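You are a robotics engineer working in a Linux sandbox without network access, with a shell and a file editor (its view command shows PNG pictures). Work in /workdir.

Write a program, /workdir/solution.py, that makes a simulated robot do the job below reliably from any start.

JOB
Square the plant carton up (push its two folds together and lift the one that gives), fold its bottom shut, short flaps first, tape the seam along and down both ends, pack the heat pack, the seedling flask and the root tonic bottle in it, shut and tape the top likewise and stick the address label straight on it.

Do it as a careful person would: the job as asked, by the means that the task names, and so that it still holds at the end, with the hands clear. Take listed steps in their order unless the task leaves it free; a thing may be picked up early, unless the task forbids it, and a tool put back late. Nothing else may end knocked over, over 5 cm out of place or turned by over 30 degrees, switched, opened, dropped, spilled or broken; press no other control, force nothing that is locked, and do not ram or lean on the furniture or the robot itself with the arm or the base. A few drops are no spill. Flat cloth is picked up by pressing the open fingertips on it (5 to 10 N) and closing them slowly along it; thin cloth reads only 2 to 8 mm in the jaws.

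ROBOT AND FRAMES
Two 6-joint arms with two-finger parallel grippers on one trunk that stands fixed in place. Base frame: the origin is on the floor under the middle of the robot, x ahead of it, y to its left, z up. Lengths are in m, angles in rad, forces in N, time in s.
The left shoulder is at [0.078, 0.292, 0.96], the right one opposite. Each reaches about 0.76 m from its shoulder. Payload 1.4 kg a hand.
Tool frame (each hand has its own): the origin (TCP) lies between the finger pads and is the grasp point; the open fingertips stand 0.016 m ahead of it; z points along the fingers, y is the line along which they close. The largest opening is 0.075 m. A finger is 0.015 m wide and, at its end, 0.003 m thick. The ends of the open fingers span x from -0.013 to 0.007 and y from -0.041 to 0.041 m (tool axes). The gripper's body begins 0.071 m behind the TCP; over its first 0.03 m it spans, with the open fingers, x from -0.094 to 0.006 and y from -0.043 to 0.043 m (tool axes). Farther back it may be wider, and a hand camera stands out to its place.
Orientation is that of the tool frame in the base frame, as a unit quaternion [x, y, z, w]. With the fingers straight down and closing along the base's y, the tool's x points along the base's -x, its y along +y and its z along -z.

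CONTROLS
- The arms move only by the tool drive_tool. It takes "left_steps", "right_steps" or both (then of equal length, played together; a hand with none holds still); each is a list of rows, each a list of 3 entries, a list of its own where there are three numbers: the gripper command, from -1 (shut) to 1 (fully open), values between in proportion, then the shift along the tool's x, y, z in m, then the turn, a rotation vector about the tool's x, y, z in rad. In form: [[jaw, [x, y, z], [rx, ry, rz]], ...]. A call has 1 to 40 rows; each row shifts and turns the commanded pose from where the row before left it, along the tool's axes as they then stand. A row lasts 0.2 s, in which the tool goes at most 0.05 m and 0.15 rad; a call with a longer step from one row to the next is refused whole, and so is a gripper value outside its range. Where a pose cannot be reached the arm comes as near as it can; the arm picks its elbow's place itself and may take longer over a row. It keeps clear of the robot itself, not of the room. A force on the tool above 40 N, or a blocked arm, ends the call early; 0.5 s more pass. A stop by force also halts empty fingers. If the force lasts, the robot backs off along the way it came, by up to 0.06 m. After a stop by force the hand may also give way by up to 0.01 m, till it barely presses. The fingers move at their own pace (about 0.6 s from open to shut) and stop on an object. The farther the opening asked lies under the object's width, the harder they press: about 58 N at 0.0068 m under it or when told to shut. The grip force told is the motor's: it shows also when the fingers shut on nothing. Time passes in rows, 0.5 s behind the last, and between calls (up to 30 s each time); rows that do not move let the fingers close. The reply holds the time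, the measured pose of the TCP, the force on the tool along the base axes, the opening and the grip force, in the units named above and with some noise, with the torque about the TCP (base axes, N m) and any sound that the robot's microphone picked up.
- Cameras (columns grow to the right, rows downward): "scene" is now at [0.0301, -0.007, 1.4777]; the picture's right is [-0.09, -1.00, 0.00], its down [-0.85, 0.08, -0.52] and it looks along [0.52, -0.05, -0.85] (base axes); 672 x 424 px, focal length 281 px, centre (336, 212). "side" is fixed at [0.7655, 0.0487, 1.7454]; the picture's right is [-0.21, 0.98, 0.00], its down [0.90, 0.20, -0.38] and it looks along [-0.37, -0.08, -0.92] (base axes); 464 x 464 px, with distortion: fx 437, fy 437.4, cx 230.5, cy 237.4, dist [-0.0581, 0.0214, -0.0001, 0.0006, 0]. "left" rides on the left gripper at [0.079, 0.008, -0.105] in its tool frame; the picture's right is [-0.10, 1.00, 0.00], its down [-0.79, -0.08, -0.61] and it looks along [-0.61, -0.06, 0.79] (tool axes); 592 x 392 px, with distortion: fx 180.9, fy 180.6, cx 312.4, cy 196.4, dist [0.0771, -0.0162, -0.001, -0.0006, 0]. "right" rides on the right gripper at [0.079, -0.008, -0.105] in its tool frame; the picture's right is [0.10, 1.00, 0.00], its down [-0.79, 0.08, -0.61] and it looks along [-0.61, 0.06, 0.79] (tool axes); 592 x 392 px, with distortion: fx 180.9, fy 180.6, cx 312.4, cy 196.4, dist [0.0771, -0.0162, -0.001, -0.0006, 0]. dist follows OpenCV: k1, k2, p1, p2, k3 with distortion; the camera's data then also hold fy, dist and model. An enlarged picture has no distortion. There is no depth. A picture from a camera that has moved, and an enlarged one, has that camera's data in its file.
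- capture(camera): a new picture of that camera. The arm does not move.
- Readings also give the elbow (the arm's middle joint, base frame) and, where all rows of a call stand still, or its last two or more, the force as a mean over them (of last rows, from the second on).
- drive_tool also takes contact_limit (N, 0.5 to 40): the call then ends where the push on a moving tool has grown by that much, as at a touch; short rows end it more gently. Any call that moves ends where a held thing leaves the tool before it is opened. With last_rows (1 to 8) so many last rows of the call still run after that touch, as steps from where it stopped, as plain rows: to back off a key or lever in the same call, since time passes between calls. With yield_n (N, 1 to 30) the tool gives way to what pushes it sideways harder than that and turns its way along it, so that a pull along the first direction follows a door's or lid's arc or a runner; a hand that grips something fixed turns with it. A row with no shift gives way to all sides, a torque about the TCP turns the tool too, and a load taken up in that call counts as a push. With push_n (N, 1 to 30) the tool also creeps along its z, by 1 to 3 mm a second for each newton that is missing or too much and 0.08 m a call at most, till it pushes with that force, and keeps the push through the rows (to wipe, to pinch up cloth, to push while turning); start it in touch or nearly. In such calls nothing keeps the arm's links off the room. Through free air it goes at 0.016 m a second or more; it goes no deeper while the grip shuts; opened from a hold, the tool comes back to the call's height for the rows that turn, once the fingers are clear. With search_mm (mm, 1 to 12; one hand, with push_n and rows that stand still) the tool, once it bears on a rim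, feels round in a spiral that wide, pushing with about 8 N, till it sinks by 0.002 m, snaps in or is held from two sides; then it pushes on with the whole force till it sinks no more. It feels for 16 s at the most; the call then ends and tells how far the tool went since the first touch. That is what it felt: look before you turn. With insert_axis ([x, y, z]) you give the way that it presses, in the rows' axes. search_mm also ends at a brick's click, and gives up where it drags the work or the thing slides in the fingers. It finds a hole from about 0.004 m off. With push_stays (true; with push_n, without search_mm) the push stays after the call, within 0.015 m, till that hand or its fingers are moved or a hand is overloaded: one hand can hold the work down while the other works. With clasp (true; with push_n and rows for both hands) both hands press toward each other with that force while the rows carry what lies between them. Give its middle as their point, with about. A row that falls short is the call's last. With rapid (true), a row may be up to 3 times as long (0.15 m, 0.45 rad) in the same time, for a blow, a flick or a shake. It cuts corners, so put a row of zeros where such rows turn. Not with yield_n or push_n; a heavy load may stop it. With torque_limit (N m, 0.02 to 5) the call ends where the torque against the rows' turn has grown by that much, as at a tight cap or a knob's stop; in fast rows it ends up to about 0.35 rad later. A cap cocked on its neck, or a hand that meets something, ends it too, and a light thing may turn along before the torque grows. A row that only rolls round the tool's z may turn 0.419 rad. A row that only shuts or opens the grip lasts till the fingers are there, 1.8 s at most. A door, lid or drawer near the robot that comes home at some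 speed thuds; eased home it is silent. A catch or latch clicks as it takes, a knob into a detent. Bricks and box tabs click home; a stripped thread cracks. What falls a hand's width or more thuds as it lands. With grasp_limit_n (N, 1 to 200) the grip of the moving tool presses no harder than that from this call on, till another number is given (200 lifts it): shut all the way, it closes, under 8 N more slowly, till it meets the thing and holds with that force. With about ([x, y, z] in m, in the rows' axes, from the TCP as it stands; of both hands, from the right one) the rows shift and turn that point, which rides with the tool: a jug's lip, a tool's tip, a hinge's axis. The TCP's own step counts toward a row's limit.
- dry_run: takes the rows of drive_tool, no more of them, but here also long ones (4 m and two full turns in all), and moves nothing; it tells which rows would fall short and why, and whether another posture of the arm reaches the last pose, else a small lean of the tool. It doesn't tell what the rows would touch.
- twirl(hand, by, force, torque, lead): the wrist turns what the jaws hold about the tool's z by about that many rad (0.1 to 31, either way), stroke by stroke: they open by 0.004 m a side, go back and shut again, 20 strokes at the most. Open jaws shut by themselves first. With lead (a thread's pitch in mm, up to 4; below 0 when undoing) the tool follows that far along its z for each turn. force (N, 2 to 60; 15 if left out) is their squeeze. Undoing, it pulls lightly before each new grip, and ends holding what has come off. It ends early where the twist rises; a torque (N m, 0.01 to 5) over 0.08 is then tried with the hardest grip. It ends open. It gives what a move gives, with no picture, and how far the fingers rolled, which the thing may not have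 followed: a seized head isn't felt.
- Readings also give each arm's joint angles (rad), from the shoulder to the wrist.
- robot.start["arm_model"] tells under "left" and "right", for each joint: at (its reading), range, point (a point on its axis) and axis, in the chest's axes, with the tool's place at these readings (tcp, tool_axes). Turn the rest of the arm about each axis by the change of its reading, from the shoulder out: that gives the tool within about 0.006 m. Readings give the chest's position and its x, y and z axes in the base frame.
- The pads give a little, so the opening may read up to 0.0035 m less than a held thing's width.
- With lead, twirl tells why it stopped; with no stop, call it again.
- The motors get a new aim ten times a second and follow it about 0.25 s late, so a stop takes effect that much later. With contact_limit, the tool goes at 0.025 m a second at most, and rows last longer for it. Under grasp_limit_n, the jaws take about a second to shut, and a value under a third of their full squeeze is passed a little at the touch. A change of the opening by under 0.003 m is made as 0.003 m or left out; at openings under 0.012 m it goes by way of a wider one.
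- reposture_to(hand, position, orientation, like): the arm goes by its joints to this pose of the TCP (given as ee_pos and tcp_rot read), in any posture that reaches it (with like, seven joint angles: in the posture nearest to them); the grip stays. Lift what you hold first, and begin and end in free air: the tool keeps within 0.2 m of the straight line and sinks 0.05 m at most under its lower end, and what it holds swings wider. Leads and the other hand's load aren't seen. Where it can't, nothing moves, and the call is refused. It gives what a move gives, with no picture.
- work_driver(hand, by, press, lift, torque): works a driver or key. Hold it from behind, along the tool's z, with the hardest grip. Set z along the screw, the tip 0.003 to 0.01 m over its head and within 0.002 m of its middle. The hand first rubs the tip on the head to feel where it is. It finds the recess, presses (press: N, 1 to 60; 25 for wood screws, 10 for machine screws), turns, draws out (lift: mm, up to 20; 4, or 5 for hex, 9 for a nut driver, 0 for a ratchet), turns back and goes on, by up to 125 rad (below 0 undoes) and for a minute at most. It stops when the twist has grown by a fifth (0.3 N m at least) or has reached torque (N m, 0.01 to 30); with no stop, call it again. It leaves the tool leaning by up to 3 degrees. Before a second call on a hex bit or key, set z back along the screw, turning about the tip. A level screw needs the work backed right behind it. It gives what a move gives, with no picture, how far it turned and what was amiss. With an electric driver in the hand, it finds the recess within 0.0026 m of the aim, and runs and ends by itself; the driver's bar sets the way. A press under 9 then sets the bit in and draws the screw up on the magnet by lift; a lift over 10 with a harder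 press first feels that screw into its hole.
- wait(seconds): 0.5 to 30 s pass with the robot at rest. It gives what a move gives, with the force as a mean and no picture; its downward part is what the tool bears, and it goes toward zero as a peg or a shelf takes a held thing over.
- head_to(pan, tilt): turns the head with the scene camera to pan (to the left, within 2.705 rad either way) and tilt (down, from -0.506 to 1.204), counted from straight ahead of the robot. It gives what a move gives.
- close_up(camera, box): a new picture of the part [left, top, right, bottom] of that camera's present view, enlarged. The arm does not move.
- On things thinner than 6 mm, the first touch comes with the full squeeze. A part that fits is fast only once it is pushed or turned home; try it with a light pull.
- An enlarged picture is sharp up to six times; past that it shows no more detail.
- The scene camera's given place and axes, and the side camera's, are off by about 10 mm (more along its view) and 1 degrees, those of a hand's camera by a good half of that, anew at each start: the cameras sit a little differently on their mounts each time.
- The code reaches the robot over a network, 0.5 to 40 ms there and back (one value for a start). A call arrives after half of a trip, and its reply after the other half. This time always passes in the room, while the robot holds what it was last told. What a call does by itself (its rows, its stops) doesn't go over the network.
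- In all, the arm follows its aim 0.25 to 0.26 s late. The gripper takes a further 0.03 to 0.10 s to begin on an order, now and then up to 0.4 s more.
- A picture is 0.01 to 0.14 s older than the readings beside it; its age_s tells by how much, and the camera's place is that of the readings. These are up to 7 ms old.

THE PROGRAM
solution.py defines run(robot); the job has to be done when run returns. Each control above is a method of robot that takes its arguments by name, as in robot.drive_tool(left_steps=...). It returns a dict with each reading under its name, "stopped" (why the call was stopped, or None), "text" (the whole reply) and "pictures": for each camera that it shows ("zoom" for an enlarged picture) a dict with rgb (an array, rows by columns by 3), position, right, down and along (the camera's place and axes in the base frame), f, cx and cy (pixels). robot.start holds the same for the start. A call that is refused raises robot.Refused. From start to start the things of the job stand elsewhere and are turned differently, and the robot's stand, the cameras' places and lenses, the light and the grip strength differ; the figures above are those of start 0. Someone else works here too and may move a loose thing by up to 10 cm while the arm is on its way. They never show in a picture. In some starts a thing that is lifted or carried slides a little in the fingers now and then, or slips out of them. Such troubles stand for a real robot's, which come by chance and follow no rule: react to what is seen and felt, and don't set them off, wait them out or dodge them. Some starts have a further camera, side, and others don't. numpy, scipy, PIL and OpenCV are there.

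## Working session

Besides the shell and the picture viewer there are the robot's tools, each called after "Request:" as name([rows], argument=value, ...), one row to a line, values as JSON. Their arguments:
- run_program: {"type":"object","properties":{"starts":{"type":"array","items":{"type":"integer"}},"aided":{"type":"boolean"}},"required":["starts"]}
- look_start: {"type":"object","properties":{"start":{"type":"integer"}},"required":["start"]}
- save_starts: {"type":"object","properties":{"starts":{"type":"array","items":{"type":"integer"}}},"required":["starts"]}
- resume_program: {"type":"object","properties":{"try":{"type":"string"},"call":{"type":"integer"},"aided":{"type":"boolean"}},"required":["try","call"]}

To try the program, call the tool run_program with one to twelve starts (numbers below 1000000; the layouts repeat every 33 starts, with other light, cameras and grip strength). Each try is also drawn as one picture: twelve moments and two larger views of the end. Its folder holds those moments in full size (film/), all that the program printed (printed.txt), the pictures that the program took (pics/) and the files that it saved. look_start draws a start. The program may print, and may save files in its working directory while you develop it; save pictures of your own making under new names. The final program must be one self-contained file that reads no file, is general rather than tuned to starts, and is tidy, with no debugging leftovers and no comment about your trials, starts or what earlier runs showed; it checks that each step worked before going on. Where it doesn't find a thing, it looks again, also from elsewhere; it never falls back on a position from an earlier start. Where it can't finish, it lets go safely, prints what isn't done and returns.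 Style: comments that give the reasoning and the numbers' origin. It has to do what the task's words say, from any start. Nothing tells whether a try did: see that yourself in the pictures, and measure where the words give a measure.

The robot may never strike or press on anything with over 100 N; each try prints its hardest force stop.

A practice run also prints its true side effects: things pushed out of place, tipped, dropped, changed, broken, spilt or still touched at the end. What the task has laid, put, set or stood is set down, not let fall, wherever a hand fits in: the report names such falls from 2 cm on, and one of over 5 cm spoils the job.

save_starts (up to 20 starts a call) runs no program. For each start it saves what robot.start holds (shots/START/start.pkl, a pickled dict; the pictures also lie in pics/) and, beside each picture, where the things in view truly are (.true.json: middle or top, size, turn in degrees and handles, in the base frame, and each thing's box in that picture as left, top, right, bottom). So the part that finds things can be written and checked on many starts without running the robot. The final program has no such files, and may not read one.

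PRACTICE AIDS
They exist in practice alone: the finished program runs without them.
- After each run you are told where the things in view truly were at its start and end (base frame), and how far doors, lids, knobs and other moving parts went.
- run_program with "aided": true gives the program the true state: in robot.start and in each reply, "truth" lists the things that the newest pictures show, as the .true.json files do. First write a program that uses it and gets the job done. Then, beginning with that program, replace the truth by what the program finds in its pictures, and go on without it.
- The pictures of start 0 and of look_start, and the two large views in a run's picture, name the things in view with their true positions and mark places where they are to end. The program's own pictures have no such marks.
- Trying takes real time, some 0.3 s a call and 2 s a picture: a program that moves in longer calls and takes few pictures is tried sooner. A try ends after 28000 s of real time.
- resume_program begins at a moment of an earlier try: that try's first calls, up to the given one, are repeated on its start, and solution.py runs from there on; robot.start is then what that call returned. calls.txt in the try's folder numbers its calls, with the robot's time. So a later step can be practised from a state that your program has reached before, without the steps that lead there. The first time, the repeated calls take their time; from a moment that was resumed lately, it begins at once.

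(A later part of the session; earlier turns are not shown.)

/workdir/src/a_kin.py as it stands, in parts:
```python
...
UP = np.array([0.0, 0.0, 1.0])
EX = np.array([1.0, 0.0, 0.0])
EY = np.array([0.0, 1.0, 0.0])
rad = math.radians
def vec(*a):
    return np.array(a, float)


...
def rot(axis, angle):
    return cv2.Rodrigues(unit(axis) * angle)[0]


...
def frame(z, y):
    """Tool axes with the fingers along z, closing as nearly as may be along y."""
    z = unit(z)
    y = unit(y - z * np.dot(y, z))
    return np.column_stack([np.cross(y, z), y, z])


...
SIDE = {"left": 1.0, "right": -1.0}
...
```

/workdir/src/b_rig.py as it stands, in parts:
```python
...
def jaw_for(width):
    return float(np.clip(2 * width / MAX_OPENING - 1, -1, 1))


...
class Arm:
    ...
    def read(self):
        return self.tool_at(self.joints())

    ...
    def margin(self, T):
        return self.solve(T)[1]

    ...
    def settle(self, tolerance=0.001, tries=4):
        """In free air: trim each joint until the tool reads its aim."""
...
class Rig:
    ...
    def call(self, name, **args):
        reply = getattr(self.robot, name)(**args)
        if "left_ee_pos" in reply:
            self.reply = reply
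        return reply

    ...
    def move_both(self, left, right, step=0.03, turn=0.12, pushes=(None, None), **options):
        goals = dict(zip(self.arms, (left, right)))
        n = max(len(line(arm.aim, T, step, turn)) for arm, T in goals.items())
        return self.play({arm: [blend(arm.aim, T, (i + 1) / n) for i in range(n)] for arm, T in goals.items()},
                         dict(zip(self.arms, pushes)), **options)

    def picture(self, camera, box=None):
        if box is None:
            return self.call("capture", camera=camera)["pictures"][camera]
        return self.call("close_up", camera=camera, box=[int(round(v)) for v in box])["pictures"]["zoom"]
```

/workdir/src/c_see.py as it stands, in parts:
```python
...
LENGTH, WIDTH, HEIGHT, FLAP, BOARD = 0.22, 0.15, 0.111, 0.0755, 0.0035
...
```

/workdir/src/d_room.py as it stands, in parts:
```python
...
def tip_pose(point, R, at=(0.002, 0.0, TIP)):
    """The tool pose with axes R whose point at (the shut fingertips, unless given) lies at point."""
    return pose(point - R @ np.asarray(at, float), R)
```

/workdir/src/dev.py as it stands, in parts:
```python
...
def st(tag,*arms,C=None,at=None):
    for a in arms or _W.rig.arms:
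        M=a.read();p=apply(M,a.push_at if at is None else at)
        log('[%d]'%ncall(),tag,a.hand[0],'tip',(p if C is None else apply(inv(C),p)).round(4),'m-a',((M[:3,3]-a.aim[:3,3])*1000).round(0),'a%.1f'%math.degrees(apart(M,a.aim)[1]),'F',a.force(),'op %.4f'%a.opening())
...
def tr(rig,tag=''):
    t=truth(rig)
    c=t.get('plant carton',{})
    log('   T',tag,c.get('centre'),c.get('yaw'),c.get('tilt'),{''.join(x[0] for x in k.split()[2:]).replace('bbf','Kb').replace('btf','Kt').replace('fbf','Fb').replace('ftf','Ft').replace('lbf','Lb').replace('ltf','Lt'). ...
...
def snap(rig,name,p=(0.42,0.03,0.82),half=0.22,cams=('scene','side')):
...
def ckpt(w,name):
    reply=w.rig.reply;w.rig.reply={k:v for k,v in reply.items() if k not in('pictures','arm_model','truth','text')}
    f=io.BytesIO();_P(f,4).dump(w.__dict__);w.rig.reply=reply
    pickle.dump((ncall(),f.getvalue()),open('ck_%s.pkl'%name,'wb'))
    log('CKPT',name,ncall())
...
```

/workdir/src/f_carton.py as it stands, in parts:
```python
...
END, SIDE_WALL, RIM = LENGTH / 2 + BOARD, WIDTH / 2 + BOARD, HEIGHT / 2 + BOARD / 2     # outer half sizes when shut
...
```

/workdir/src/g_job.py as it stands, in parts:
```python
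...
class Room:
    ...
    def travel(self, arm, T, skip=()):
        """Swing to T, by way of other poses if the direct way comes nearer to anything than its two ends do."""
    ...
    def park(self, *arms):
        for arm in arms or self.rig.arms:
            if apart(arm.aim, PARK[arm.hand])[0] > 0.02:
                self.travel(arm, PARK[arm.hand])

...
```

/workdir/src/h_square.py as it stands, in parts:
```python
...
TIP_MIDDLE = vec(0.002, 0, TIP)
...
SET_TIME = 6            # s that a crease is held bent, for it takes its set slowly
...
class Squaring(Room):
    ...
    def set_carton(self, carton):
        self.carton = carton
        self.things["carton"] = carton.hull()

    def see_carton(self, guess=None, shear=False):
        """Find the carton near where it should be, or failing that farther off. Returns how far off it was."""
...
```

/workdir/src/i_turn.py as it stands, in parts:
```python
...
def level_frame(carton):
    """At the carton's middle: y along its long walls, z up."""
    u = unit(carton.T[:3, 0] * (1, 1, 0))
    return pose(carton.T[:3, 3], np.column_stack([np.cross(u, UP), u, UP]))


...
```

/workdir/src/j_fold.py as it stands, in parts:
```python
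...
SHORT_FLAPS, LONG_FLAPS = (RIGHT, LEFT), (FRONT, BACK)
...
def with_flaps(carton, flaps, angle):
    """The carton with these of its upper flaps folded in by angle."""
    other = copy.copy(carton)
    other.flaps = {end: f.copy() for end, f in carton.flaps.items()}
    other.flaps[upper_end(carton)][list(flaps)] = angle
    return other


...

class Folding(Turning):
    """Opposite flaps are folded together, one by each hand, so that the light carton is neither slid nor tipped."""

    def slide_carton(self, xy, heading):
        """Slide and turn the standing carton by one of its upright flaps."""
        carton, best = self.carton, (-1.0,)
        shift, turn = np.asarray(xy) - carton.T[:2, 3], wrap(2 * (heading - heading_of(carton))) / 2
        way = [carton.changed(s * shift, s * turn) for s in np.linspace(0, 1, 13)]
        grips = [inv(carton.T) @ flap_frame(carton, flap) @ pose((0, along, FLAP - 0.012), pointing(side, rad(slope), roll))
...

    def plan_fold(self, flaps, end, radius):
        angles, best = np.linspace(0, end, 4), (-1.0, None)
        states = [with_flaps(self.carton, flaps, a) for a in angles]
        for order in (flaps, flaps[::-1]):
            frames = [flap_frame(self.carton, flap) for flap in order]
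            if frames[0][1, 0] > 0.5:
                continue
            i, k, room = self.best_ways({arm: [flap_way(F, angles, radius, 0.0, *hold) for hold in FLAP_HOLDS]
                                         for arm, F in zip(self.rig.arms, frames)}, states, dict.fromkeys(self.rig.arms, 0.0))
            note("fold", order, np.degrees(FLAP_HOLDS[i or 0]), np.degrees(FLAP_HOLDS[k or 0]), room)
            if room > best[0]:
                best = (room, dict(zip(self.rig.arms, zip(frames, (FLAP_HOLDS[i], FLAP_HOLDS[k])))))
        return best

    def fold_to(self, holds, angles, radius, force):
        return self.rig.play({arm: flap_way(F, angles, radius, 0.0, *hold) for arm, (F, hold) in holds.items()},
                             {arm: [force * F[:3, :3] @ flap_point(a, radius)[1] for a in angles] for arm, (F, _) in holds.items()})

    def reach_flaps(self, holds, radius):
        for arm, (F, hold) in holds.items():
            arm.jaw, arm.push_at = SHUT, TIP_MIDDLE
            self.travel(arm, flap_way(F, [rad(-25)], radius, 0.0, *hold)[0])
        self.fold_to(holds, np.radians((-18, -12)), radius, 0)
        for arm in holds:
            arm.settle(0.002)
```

Request:
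resume_program(try="runs/057_start17", call=214, aided=true)

```text
start 17: the program ran to its end; ended at 448 s after 33 calls; force stops 0; side effects: none; picture: runs/061_start17/film.png
truly, at the start (base frame, m): plant carton middle [0.467, 0.049, 0.742], turned -86.0 degrees; heat pack middle [0.593, 0.217, 0.751], turned 60.0 degrees; plant carton inside top [0.418, 0.046, 0.818], turned -86.0 degrees; seedling flask middle [0.442, 0.234, 0.779], turned 173.0 degrees; root tonic bottle middle [0.711, 0.214, 0.781], turned 143.0 degrees; address label middle [0.585, -0.263, 0.815], turned -128.0 degrees; plant carton back bottom flap middle [0.383, -0.106, 0.751], turned to 0.0 degrees (shut 90.0, open 0.0); plant carton front bottom flap middle [0.374, 0.044, 0.742], turned to 0.0 degrees (shut 90.0, open 0.0); plant carton left bottom flap middle [0.375, 0.079, 0.748], turned to 0.0 degrees (shut 90.0, open 0.0); plant carton back wall middle [0.477, -0.1, 0.751], turned to 178.0 degrees (shut 90.0, open 0.0); plant carton left wall middle [0.465, 0.085, 0.748], turned to 2.0 degrees (shut 90.0, open 0.0); plant carton back top flap middle [0.57, -0.094, 0.751], turned to 0.0 degrees (shut 90.0, open 0.0); plant carton front top flap middle [0.561, 0.055, 0.742], turned to 0.0 degrees (shut 90.0, open 0.0); plant carton left top flap middle [0.555, 0.09, 0.748], turned to 0.0 degrees (shut 90.0, open 0.0); green tape gun middle [0.517, 0.37, 0.769], turned 1.0 degrees
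truly, at the end (base frame, m): plant carton middle [0.388, -0.007, 0.871], turned -87.0 degrees; heat pack middle [0.593, 0.226, 0.751], turned 62.0 degrees; plant carton inside top [0.464, -0.002, 0.921], turned -87.0 degrees; seedling flask middle [0.442, 0.234, 0.779], turned 173.0 degrees; root tonic bottle middle [0.711, 0.214, 0.781], turned 143.0 degrees; address label middle [0.585, -0.263, 0.815], turned -128.0 degrees; plant carton right bottom flap middle [0.47, -0.079, 0.92], turned to 95.0 degrees (shut 90.0, open 0.0); plant carton right wall middle [0.471, -0.117, 0.871], turned to 87.6 degrees (shut 90.0, open 0.0); plant carton front bottom flap middle [0.388, -0.007, 0.965], turned to 0.0 degrees (shut 90.0, open 0.0); plant carton back bottom flap middle [0.542, -0.003, 0.965], turned to -1.1 degrees (shut 90.0, open 0.0); plant carton back wall middle [0.541, -0.004, 0.871], turned to 92.4 degrees (shut 90.0, open 0.0); plant carton left bottom flap middle [0.458, 0.071, 0.938], turned to 66.9 degrees (shut 90.0, open 0.0); plant carton right top flap middle [0.471, -0.117, 0.782], turned to -0.0 degrees (shut 90.0, open 0.0); plant carton left wall middle [0.458, 0.106, 0.871], turned to 87.6 degrees (shut 90.0, open 0.0); plant carton front top flap middle [0.388, -0.007, 0.778], turned to 0.7 degrees (shut 90.0, open 0.0); plant carton back top flap middle [0.541, -0.004, 0.778], turned to 1.1 degrees (shut 90.0, open 0.0)
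truly, parts that move: plant carton back bottom flap turns from 90 (shut) to 0 (open) degrees: 0 at the start, -1.1 to 0 on the way, -1.1 at the end; plant carton front bottom flap turns from 90 (shut) to 0 (open) degrees: 0 at the start, 0 to 0 on the way, 0 at the end; plant carton left bottom flap turns from 90 (shut) to 0 (open) degrees: 0 at the start, 0 to 67.2 on the way, 66.9 at the end; plant carton back wall turns from 90 (shut) to 0 (open) degrees: 178 at the start, 91.5 to 178 on the way, 92.4 at the end; plant carton left wall turns from 90 (shut) to 0 (open) degrees: 2 at the start, 2 to 88.5 on the way, 87.6 at the end; plant carton back top flap turns from 90 (shut) to 0 (open) degrees: 0 at the start, 0 to 1.3 on the way, 1.1 at the end; plant carton front top flap turns from 90 (shut) to 0 (open) degrees: 0 at the start, 0 to 0.7 on the way, 0.7 at the end; plant carton left top flap turns from 90 (shut) to 0 (open) degrees: 0 at the start, 0 to 0 on the way, 0 at the end
```

```bash
cd /workdir; R=$(./last); cut -c1-190 $R/log.txt; ./mont 2 700 $R/s_*.png
```

```text
[[-0.9563 -0.0359  0.2902]
 [ 0.0051  0.9903  0.1392]
 [-0.2924  0.1346 -0.9468]]
   T down [0.396, -0.004, 0.871] -89.0 90 {'Kb': -1.1, 'Kt': 1.3, 'bw': 91.5, 'Fb': 0.0, 'Ft': 0.6, 'Lb': 67.1, 'Lt': 0.0, 'lw': 88.5, 'Rb': 124.9, 'Rt': -0.0}
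[224]  r tip [ 0.464  -0.0938  0.8884] m-a [-0. -1.  1.] a0.7 F [2.1 1.5 5.5] op 0.0500
   T 0.04 [0.395, 0.0, 0.871] -89.0 90 {'Kb': -1.1, 'Kt': 1.3, 'bw': 91.7, 'Fb': 0.0, 'Ft': 0.6, 'Lb': 67.1, 'Lt': 0.0, 'lw': 88.3, 'Rb': 133.4, 'Rt': -0.0}
[229] 1.5 r tip [ 0.4644 -0.0953  0.8871] m-a [-0.  3. -0.] a0.9 F [3.3 3.  1.8] op 0.0401
   T 0.03 [0.393, 0.001, 0.872] -89.0 90 {'Kb': -1.1, 'Kt': 1.2, 'bw': 91.7, 'Fb': 0.0, 'Ft': 0.6, 'Lb': 67.1, 'Lt': 0.0, 'lw': 88.3, 'Rb': 143.6, 'Rt': -0.0}
[232] 1.4 r tip [ 0.4635 -0.099   0.8857] m-a [-1.  4. -2.] a1.0 F [4.9 3.5 1.8] op 0.0303
   T 0.022 [0.392, 0.002, 0.872] -88.0 90 {'Kb': -1.1, 'Kt': 1.2, 'bw': 91.7, 'Fb': 0.0, 'Ft': 0.6, 'Lb': 67.0, 'Lt': 0.0, 'lw': 88.3, 'Rb': 155.4, 'Rt': -0.0}
[235] 1.3 r tip [ 0.4633 -0.1021  0.885 ] m-a [-1.  5. -2.] a1.2 F [2.8 4.4 1.5] op 0.0207
   T 0.016 [0.388, -0.004, 0.871] -87.0 90 {'Kb': -1.1, 'Kt': 1.1, 'bw': 92.2, 'Fb': 0.0, 'Ft': 0.7, 'Lb': 66.9, 'Lt': 0.0, 'lw': 87.8, 'Rb': 161.8, 'Rt': -0.0}
[238] 2.4 r tip [ 0.4623 -0.1081  0.8836] m-a [-2.  2. -4.] a0.9 F [2.2 2.3 1.1] op 0.0160
   T held [0.388, -0.004, 0.871] -87.0 90 {'Kb': -1.1, 'Kt': 1.1, 'bw': 92.2, 'Fb': 0.0, 'Ft': 0.7, 'Lb': 66.9, 'lw': 87.8, 'Rb': 161.8, 'Rt': -0.0, 'rw': 87.8}
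   T off [0.388, -0.007, 0.871] -87.0 90 {'Kb': -1.1, 'Kt': 1.1, 'bw': 92.4, 'Fb': 0.0, 'Ft': 0.7, 'Lb': 66.9, 'lw': 87.6, 'Rb': 95.0, 'Rt': -0.0, 'rw': 87.6}
```

View /tmp/a.png

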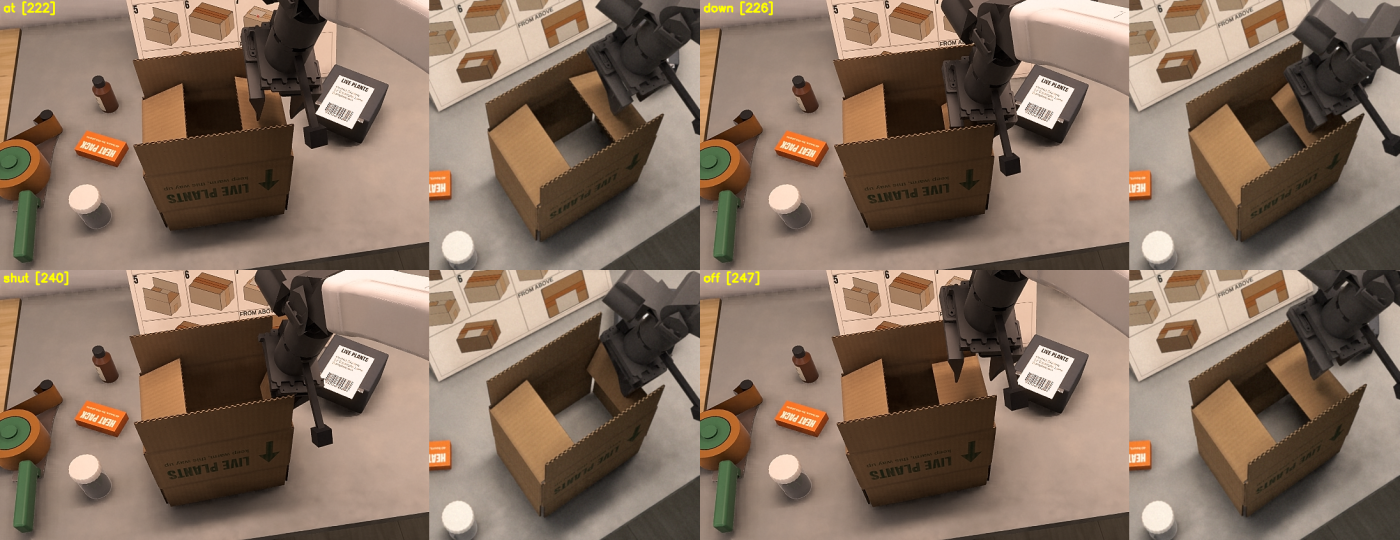

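```bash
cd /workdir
python3 - <<'E'
s=open('src/j_fold.py').read()
s=s.replace('''class Folding(Turning):''','''def creasing_pose(hand, carton, lean, inward, up):
    """Fingers down astride a short wall, their middle this far inward and up from its rim; the hand leans back by lean."""
    s = SIDE[hand]
    return level_frame(carton) @ tip_pose(vec(-0.015, s * (END - BOARD / 2 - inward), HEIGHT / 2 - BOARD + up),
                                          rot(EY, -lean) @ rot(EX, -s * rad(8)) @ frame(-UP, EY))


class Folding(Turning):''')
s=s.replace('''    def plan_fold(self''','''    def fold_short_flaps(self):
        """Fold both short flaps in, and pinch each against its wall so that it stays down."""
        arms, wide, narrow = self.rig.arms, 0.05, 0.018
        way = ((-0.045, 0.04), (wide / 2 - 0.006, 0.04), (wide / 2 - 0.006, -0.035), (narrow / 2 - 0.006, -0.035))
        leans = {arm: next((lean for lean in np.radians((17, 22, 27)) if
                            min(arm.margin(creasing_pose(arm.hand, self.carton, lean, *p)) for p in way) > 0.08), rad(32)) for arm in arms}

        def go(step, gap, force=0.0, pace=0.01):
            for arm in arms:
                arm.jaw = jaw_for(gap)
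            self.rig.move_both(*(creasing_pose(arm.hand, self.carton, leans[arm], *way[step]) for arm in arms), step=pace,
                               pushes=[-force * UP] * 2)

        for arm in arms:
            arm.jaw, arm.push_at = jaw_for(wide), TIP_MIDDLE
            self.travel(arm, creasing_pose(arm.hand, self.carton, leans[arm], *way[0]))
            arm.settle(0.002)
        go(1, wide)
        go(2, wide, 2)
        go(3, narrow, 1, 0.006)
        self.rig.call("wait", seconds=SET_TIME)
        if DEBUG: DEBUG("pinched")
        go(2, wide)
        go(1, wide, pace=0.02)
        self.set_carton(with_flaps(self.carton, SHORT_FLAPS, math.pi / 2))

    def plan_fold(self''')
open('src/j_fold.py','w').write(s)
E
cat > exp/e35.py <<'E'
def main(w):
    global DEBUG
    rig,eyes=w.rig,w.eyes
    L,R=arms=rig.arms
    def T(tag): rig.picture('scene');tr(rig,tag)
    def DEBUG(tag): T(tag);st(tag);snap(rig,tag,p=(0.48,0,0.9))
    w.fold_short_flaps();T('short');w.park();w.see_carton();ckpt(w,'short')
    w.slide_carton((0.45,0.0),rad(30));T('slid');w.park();w.see_carton();snap(rig,'slid',p=(0.45,0,0.9));ckpt(w,'slid')
    r=0.052
    room,holds=w.plan_fold(LONG_FLAPS,rad(90),r)
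    w.reach_flaps(holds,r)
    a0=-10
    for a,f in ((45,0.5),(90,1),(95,3)):
        w.fold_to(holds,np.radians(np.arange(a0,a+1,5)),r,f);T('at %d'%a);st('');a0=a
    snap(rig,'f90',p=(0.45,0,0.9))
    rig.call('wait',seconds=6);T('held')
    w.fold_to(holds,np.radians(np.arange(90,20,-10)),r,0);T('off')
    w.set_carton(with_flaps(w.carton,LONG_FLAPS,rad(53)))
    w.park();w.see_carton();snap(rig,'long',p=(0.45,0,0.9));tr(rig);ckpt(w,'long')
E
./mockrun exp/e35.py 56 up | tail -4; ./mk exp/e35.py 56 up
```

```text
 [ 0.     0.     0.     1.   ]]
pinch 0.002 0.1
fold (0, 2) [ 0. 55. 90.] [-30.  40. 180.] 0.02
WARN slide_carton:80 right margin 0.025 rows 361
resume try runs/056_start17 call 169
```

Request:
resume_program(try="runs/056_start17", call=169, aided=true)

```text
start 17: the program ran to its end; ended at 424 s after 50 calls; force stops 0; side effects: none; picture: runs/062_start17/film.png
truly, at the start (base frame, m): plant carton middle [0.467, 0.049, 0.742], turned -86.0 degrees; heat pack middle [0.593, 0.217, 0.751], turned 60.0 degrees; plant carton inside top [0.418, 0.046, 0.818], turned -86.0 degrees; seedling flask middle [0.442, 0.234, 0.779], turned 173.0 degrees; root tonic bottle middle [0.711, 0.214, 0.781], turned 143.0 degrees; address label middle [0.585, -0.263, 0.815], turned -128.0 degrees; plant carton back bottom flap middle [0.383, -0.106, 0.751], turned to 0.0 degrees (shut 90.0, open 0.0); plant carton front bottom flap middle [0.374, 0.044, 0.742], turned to 0.0 degrees (shut 90.0, open 0.0); plant carton left bottom flap middle [0.375, 0.079, 0.748], turned to 0.0 degrees (shut 90.0, open 0.0); plant carton back wall middle [0.477, -0.1, 0.751], turned to 178.0 degrees (shut 90.0, open 0.0); plant carton left wall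 middle [0.465, 0.085, 0.748], turned to 2.0 degrees (shut 90.0, open 0.0); plant carton back top flap middle [0.57, -0.094, 0.751], turned to 0.0 degrees (shut 90.0, open 0.0); plant carton front top flap middle [0.561, 0.055, 0.742], turned to 0.0 degrees (shut 90.0, open 0.0); plant carton left top flap middle [0.555, 0.09, 0.748], turned to 0.0 degrees (shut 90.0, open 0.0); green tape gun middle [0.517, 0.37, 0.769], turned 1.0 degrees
truly, at the end (base frame, m): plant carton middle [0.422, 0.069, 0.871], turned -159.0 degrees; heat pack middle [0.593, 0.226, 0.751], turned 62.0 degrees; plant carton inside top [0.449, -0.003, 0.921], turned -159.0 degrees; seedling flask middle [0.442, 0.234, 0.779], turned 173.0 degrees; root tonic bottle middle [0.711, 0.214, 0.781], turned 143.0 degrees; address label middle [0.585, -0.263, 0.815], turned -128.0 degrees; pot deck middle [0.518, -0.595, 0.754], turned -2.0 degrees; parts block middle [0.408, -0.82, 0.748], turned -90.0 degrees; green tape gun middle [0.517, 0.37, 0.769], turned 1.0 degrees; level float middle [0.408, -0.863, 0.789], turned -90.0 degrees
truly, parts that move: plant carton back bottom flap turns from 90 (shut) to 0 (open) degrees: 0 at the start, -1.2 to 58.2 on the way, 32 at the end; plant carton front bottom flap turns from 90 (shut) to 0 (open) degrees: 0 at the start, -0.2 to 12.8 on the way, 1.5 at the end; plant carton left bottom flap turns from 90 (shut) to 0 (open) degrees: 0 at the start, 0 to 156.7 on the way, 93.9 at the end; plant carton back wall turns from 90 (shut) to 0 (open) degrees: 178 at the start, 90.3 to 178 on the way, 92.6 at the end; plant carton left wall turns from 90 (shut) to 0 (open) degrees: 2 at the start, 2 to 89.7 on the way, 87.4 at the end; plant carton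 back top flap turns from 90 (shut) to 0 (open) degrees: 0 at the start, 0 to 8.8 on the way, 0.7 at the end; plant carton front top flap turns from 90 (shut) to 0 (open) degrees: 0 at the start, -7.6 to 0.6 on the way, -0.9 at the end; plant carton left top flap turns from 90 (shut) to 0 (open) degrees: 0 at the start, 0 to 0 on the way, 0 at the end
```

```bash
cd /workdir; R=$(./last); cut -c1-190 $R/log.txt; ./mont 2 700 $R/s_*.png
```

```text
   T pinched [0.399, -0.002, 0.871] -89.0 90 {'Kb': -1.1, 'bw': 91.2, 'Fb': 0.0, 'Ft': 0.6, 'Lb': 156.7, 'Lt': 0.0, 'lw': 88.8, 'Rb': 153.2, 'Rt': -0.0, 'rw': 88.8}
[176] pinched l tip [0.4741 0.1068 0.8872] m-a [ 6. -1. -1.] a1.2 F [ 4.5 -2.7  1.8] op 0.0184
[176] pinched r tip [ 0.4712 -0.1065  0.8922] m-a [4. 3. 4.] a1.2 F [5.  2.9 2.3] op 0.0187
   T short [0.398, -0.003, 0.871] -89.0 90 {'Kb': -1.1, 'bw': 91.3, 'Fb': 0.0, 'Ft': 0.6, 'Lb': 94.0, 'Lt': 0.0, 'lw': 88.7, 'Rb': 92.0, 'Rt': -0.0, 'rw': 88.7}
[184] carton False [ 0.4838 -0.0012  0.871 ] 89.99470929910474 fill 0.962 off 0.0019
CKPT short 184
[184] slide right 0.02 [[-0.866  -0.      0.5     0.    ]
 [ 0.     -1.     -0.     -0.0767]
 [ 0.5    -0.      0.866  -0.119 ]
 [ 0.      0.      0.      1.    ]]
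[188] pinch 0.0031 13.7
   T slid [0.404, 0.063, 0.871] -150.0 90 {'Kb': -1.1, 'bw': 91.3, 'Fb': -0.2, 'Ft': 0.5, 'Lb': 93.9, 'Lt': 0.0, 'lw': 88.7, 'Rb': 91.9, 'Rt': -0.0, 'rw': 88.7}
[194] carton False [ 0.45   -0.0019  0.871 ] 89.99470929910474 fill 0.954 off 0.0019
CKPT slid 196
[196] fold (0, 2) [ 0. 55. 90.] [-30.  40. 180.] 0.02
   T at 45 [0.409, 0.055, 0.871] -148.0 90 {'Kb': 13.5, 'Kt': 3.5, 'bw': 92.6, 'Fb': 12.8, 'Ft': -0.2, 'Lb': 93.9, 'Lt': 0.0, 'lw': 87.4, 'Rb': 91.8, 'rw': 87.4}
[204]  l tip [0.4197 0.0517 0.9593] m-a [-9. 17. -5.] a4.3 F [-8.5 10.2  0.3] op 0.0000
[204]  r tip [ 0.4991 -0.064   0.9676] m-a [ 27. -26.   4.] a7.5 F [ 9.8 -5.9  4.5] op 0.0000
   T at 90 [0.416, 0.044, 0.871] -145.0 90 {'Kb': 50.1, 'Kt': 6.5, 'bw': 92.3, 'Fb': 1.5, 'Ft': -5.3, 'Lb': 93.9, 'Lt': 0.0, 'lw': 87.7, 'Rb': 91.8, 'rw': 87.7}
[206]  l tip [0.4191 0.044  0.9247] m-a [-18.  23.  -3.] a6.5 F [-1.9  7.9 11.9] op 0.0000
[206]  r tip [ 0.5065 -0.0512  0.9479] m-a [ 41. -27.  20.] a10.4 F [ 7.6 -7.4 10.2] op 0.0000
   T at 95 [0.417, 0.042, 0.871] -145.0 90 {'Kb': 55.9, 'Kt': 8.6, 'bw': 92.3, 'Fb': 1.5, 'Ft': -7.4, 'Lb': 93.9, 'Lt': 0.0, 'lw': 87.7, 'Rb': 91.8, 'rw': 87.7}
[208]  l tip [0.4206 0.0419 0.924 ] m-a [-16.  21.   1.] a5.7 F [-1.9  7.7 13.8] op 0.0000
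[208]  r tip [ 0.5072 -0.0523  0.9448] m-a [ 42. -28.  21.] a10.7 F [ 3.1 -8.7 10.2] op 0.0000
   T held [0.418, 0.041, 0.871] -145.0 90 {'Kb': 58.2, 'Kt': 8.8, 'bw': 92.3, 'Fb': 1.5, 'Ft': -7.6, 'Lb': 93.9, 'Lt': 0.0, 'lw': 87.7, 'Rb': 91.8, 'rw': 87.7}
   T off [0.403, 0.055, 0.894] -150.0 99 {'Kb': 42.6, 'Kt': 0.7, 'bw': 92.6, 'Fb': 1.5, 'Ft': -0.9, 'Lb': 93.9, 'Lt': 0.0, 'lw': 87.4, 'Rb': 91.8, 'rw': 87.4}
[217] carton False [ 0.4537 -0.0012  0.871 ] 89.99470929910474 fill 0.919 off 0.0226
   T  [0.422, 0.069, 0.871] -159.0 90 {}
CKPT long 219
```

View /tmp/a.png

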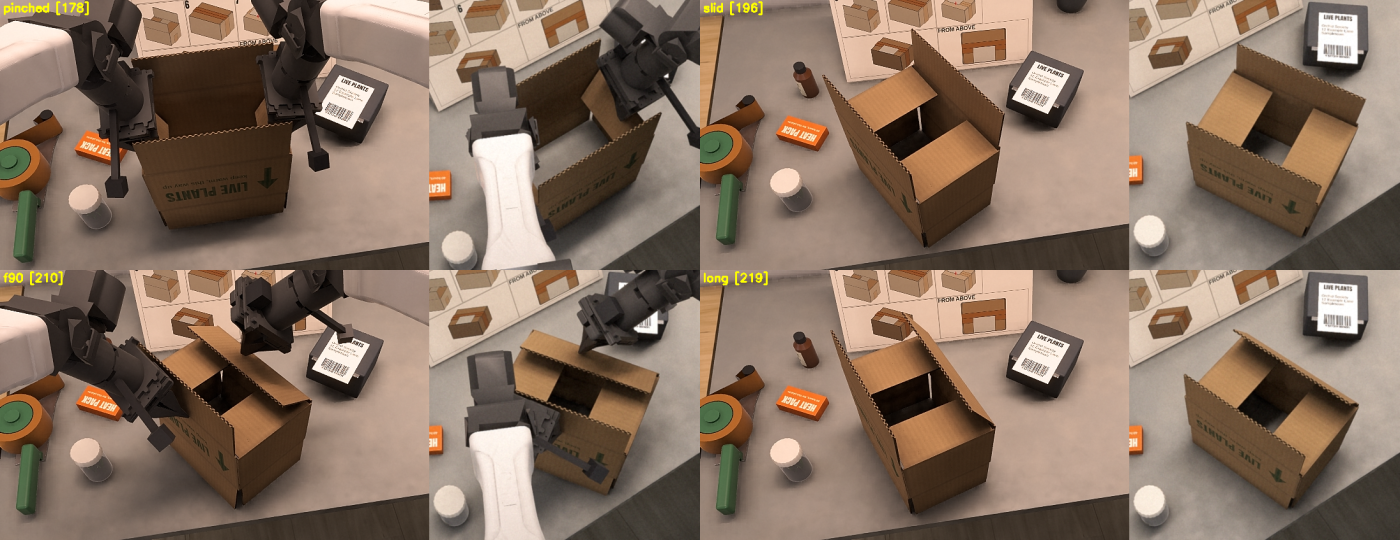

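```bash
cd /workdir
cat > exp/e36.py <<'E'
def main(w):
    rig,eyes=w.rig,w.eyes
    L,R=arms=rig.arms
    def T(tag): rig.picture('scene');tr(rig,tag)
    r=0.06
    room,holds=w.plan_fold(LONG_FLAPS,rad(90),r)
    w.reach_flaps(holds,r)
    w.fold_to(holds,np.radians((-8,-4,0)),r,0)
    a0=0
    for a,f in ((5,2),(15,4.5),(30,4.5),(45,4.5),(70,4.5),(90,4.5),(92,6)):
        w.fold_to(holds,np.radians(np.linspace(a0,a,5)[1:]),r,f);T('at %d'%a);st('');a0=a
    snap(rig,'f90',p=(0.45,0,0.9))
    rig.call('wait',seconds=6);T('held')
    w.fold_to(holds,np.radians(np.arange(90,20,-10)),r,0);T('off')
    w.set_carton(with_flaps(w.carton,LONG_FLAPS,rad(53)))
    w.park();w.see_carton();snap(rig,'long',p=(0.45,0,0.9));tr(rig);ckpt(w,'long')
E
./mockrun exp/e36.py 62 slid | tail -4; ./mk exp/e36.py 62 slid
```

```text
fold (0, 2) [ 0. 40. 90.] [-30.  40. 180.] 0.013
WARN  rows 163
resume try runs/062_start17 call 196
```

Request:
resume_program(try="runs/062_start17", call=196, aided=true)

```text
start 17: the program ran to its end; ended at 429 s after 33 calls; force stops 0; side effects: none; picture: runs/063_start17/film.png
truly, at the start (base frame, m): plant carton middle [0.467, 0.049, 0.742], turned -86.0 degrees; heat pack middle [0.593, 0.217, 0.751], turned 60.0 degrees; plant carton inside top [0.418, 0.046, 0.818], turned -86.0 degrees; seedling flask middle [0.442, 0.234, 0.779], turned 173.0 degrees; root tonic bottle middle [0.711, 0.214, 0.781], turned 143.0 degrees; address label middle [0.585, -0.263, 0.815], turned -128.0 degrees; plant carton back bottom flap middle [0.383, -0.106, 0.751], turned to 0.0 degrees (shut 90.0, open 0.0); plant carton front bottom flap middle [0.374, 0.044, 0.742], turned to 0.0 degrees (shut 90.0, open 0.0); plant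 carton left bottom flap middle [0.375, 0.079, 0.748], turned to 0.0 degrees (shut 90.0, open 0.0); plant carton back wall middle [0.477, -0.1, 0.751], turned to 178.0 degrees (shut 90.0, open 0.0); plant carton left wall middle [0.465, 0.085, 0.748], turned to 2.0 degrees (shut 90.0, open 0.0); plant carton back top flap middle [0.57, -0.094, 0.751], turned to 0.0 degrees (shut 90.0, open 0.0); plant carton front top flap middle [0.561, 0.055, 0.742], turned to 0.0 degrees (shut 90.0, open 0.0); plant carton left top flap middle [0.555, 0.09, 0.748], turned to 0.0 degrees (shut 90.0, open 0.0); green tape gun middle [0.517, 0.37, 0.769], turned 1.0 degrees
truly, at the end (base frame, m): plant carton middle [0.395, -0.127, 0.871], turned -130.0 degrees; heat pack middle [0.593, 0.226, 0.751], turned 62.0 degrees; plant carton inside top [0.454, -0.176, 0.921], turned -130.0 degrees; seedling flask middle [0.442, 0.234, 0.779], turned 173.0 degrees; root tonic bottle middle [0.711, 0.214, 0.781], turned 143.0 degrees; address label middle [0.585, -0.263, 0.815], turned -128.0 degrees; plant carton right wall middle [0.38, -0.264, 0.871], turned to 87.4 degrees (shut 90.0, open 0.0); plant carton right bottom flap middle [0.406, -0.236, 0.922], turned to 91.4 degrees (shut 90.0, open 0.0); plant carton right top flap middle [0.38, -0.264, 0.782], turned to -0.0 degrees (shut 90.0, open 0.0); pot deck middle [0.518, -0.595, 0.754], turned -2.0 degrees; parts block middle [0.408, -0.82, 0.748], turned -90.0 degrees; green tape gun middle [0.517, 0.37, 0.769], turned 1.0 degrees; plant carton back bottom flap middle [0.49, -0.215, 0.957], turned to 38.5 degrees (shut 90.0, open 0.0); level float middle [0.408, -0.863, 0.789], turned -90.0 degrees; plant carton back wall middle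 [0.509, -0.23, 0.871], turned to 92.6 degrees (shut 90.0, open 0.0); plant carton front bottom flap middle [0.396, -0.128, 0.965], turned to 2.8 degrees (shut 90.0, open 0.0)
truly, parts that move: plant carton back bottom flap turns from 90 (shut) to 0 (open) degrees: 0 at the start, -1.2 to 79.2 on the way, 38.5 at the end; plant carton front bottom flap turns from 90 (shut) to 0 (open) degrees: 0 at the start, -0.2 to 15.9 on the way, 2.8 at the end; plant carton left bottom flap turns from 90 (shut) to 0 (open) degrees: 0 at the start, 0 to 156.7 on the way, 93.8 at the end; plant carton back wall turns from 90 (shut) to 0 (open) degrees: 178 at the start, 90.3 to 178 on the way, 92.6 at the end; plant carton left wall turns from 90 (shut) to 0 (open) degrees: 2 at the start, 2 to 89.7 on the way, 87.4 at the end; plant carton back top flap turns from 90 (shut) to 0 (open) degrees: 0 at the start, 0 to 4.8 on the way, 1.9 at the end; plant carton front top flap turns from 90 (shut) to 0 (open) degrees: 0 at the start, -1.9 to 0.6 on the way, -0.8 at the end; plant carton left top flap turns from 90 (shut) to 0 (open) degrees: 0 at the start, 0 to 0 on the way, 0 at the end
```

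```bash
cd /workdir; R=$(./last); cut -c1-190 $R/log.txt; ./mont 2 700 $R/s_*.png
```

```text
[196] fold (0, 2) [ 0. 40. 90.] [-30.  40. 180.] 0.01278395601281904
   T at 5 [0.404, 0.063, 0.871] -150.0 90 {'Kb': 5.8, 'Kt': 0.4, 'bw': 91.6, 'Fb': 5.0, 'Ft': 0.5, 'Lb': 93.9, 'Lt': 0.0, 'lw': 88.4, 'Rb': 91.9, 'rw': 88.4}
[205]  l tip [0.4124 0.062  0.9853] m-a [-1.  0. -1.] a0.3 F [-5.7  4.2 -1.2] op 0.0000
[205]  r tip [ 0.4882 -0.0668  0.9855] m-a [ 1. -1. -1.] a0.9 F [ 9.1 -2.4  2.8] op 0.0000
   T at 15 [0.404, 0.063, 0.871] -150.0 90 {'Kb': 12.6, 'Kt': 0.5, 'bw': 91.6, 'Fb': 12.8, 'Ft': 0.5, 'Lb': 93.9, 'Lt': 0.0, 'lw': 88.4, 'Rb': 91.9, 'rw': 88.4}
[207]  l tip [0.4158 0.0541 0.9822] m-a [-3.  1. -3.] a0.9 F [-4.7  7.2  2.1] op 0.0000
[207]  r tip [ 0.4852 -0.0586  0.9847] m-a [ 3. -2. -0.] a1.3 F [12.1 -4.3  3.6] op 0.0000
   T at 30 [0.408, 0.056, 0.871] -149.0 90 {'Kb': 27.8, 'Kt': 3.9, 'bw': 92.6, 'Fb': 15.9, 'Ft': 0.0, 'Lb': 93.9, 'Lt': 0.0, 'lw': 87.4, 'Rb': 91.9, 'rw': 87.4}
[209]  l tip [0.4196 0.0479 0.9668] m-a [ -6.   8. -12.] a3.4 F [-7.9  8.   0.9] op 0.0000
[209]  r tip [ 0.4836 -0.0524  0.9752] m-a [ 9. -8. -4.] a3.0 F [10.9 -3.5  3.8] op 0.0000
   T at 45 [0.413, 0.047, 0.871] -148.0 90 {'Kb': 43.7, 'Kt': 4.8, 'bw': 92.6, 'Fb': 12.6, 'Ft': -0.7, 'Lb': 93.9, 'Lt': 0.0, 'lw': 87.4, 'Rb': 91.9, 'rw': 87.4}
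[211]  l tip [0.4191 0.0426 0.9502] m-a [-12.  13. -19.] a6.1 F [-4.3  9.   2. ] op 0.0000
[211]  r tip [ 0.483  -0.0492  0.9664] m-a [ 14. -16.  -3.] a4.6 F [ 7.8 -5.4  4.8] op 0.0000
   T at 70 [0.426, 0.031, 0.871] -148.0 90 {'Kb': 79.1, 'Kt': 3.7, 'bw': 92.6, 'Fb': 3.2, 'Ft': -1.9, 'Lb': 93.9, 'lw': 87.4, 'Rb': 91.9, 'Rt': -0.0, 'rw': 87.4}
[213]  l tip [0.4267 0.0304 0.9255] m-a [-12.  13. -22.] a6.1 F [-3.   4.5  4.1] op 0.0000
[213]  r tip [ 0.474  -0.0317  0.946 ] m-a [ 13. -11.  -2.] a4.3 F [ 5.5 -1.7  4.8] op 0.0000
   T at 90 [0.433, 0.018, 0.871] -149.0 90 {'Kb': 70.1, 'Kt': 4.2, 'bw': 92.6, 'Fb': 3.2, 'Ft': -1.3, 'Lb': 93.9, 'lw': 87.4, 'Rb': 91.9, 'Rt': -0.0, 'rw': 87.4}
[215]  l tip [0.4319 0.0217 0.9015] m-a [ -9.   8. -26.] a5.5 F [0.6 0.8 2.6] op 0.0000
[215]  r tip [ 0.4563 -0.0177  0.9228] m-a [-2. -1. -5.] a1.3 F [-0.2  0.3  6.3] op 0.0000
   T at 92 [0.433, 0.016, 0.871] -148.0 90 {'Kb': 75.1, 'Kt': 4.3, 'bw': 92.6, 'Fb': 3.2, 'Ft': -1.3, 'Lb': 93.9, 'lw': 87.4, 'Rb': 91.8, 'Rt': -0.0, 'rw': 87.4}
[217]  l tip [0.4283 0.0248 0.8907] m-a [-13.  11. -34.] a7.1 F [0.2 0.3 2. ] op 0.0000
[217]  r tip [ 0.4556 -0.0182  0.9166] m-a [-3. -1. -9.] a1.7 F [-0.5 -0.1  6. ] op 0.0000
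   T held [0.433, 0.016, 0.871] -148.0 90 {'Kb': 75.6, 'Kt': 4.3, 'bw': 92.6, 'Fb': 3.2, 'Ft': -1.3, 'Lb': 93.9, 'lw': 87.4, 'Rb': 91.8, 'Rt': -0.0, 'rw': 87.4}
   T off [0.436, 0.012, 0.871] -149.0 90 {'Kb': 42.0, 'Kt': 1.9, 'bw': 92.6, 'Fb': 3.2, 'Ft': -0.8, 'Lb': 93.8, 'lw': 87.4, 'Rb': 91.8, 'Rt': -0.0, 'rw': 87.4}
[226] carton False [ 0.4637 -0.1769  0.871 ] 89.99470929910474 fill 0.944 off 0.2181
[227] carton True [ 0.4644 -0.1769  0.871 ] 89.99470929910474 fill 0.947 off 0.2181
   T  [0.395, -0.127, 0.871] -130.0 90 {'Kb': 38.5, 'bw': 92.6, 'Fb': 2.8, 'Rb': 91.4, 'Rt': -0.0, 'rw': 87.4}
CKPT long 229
```

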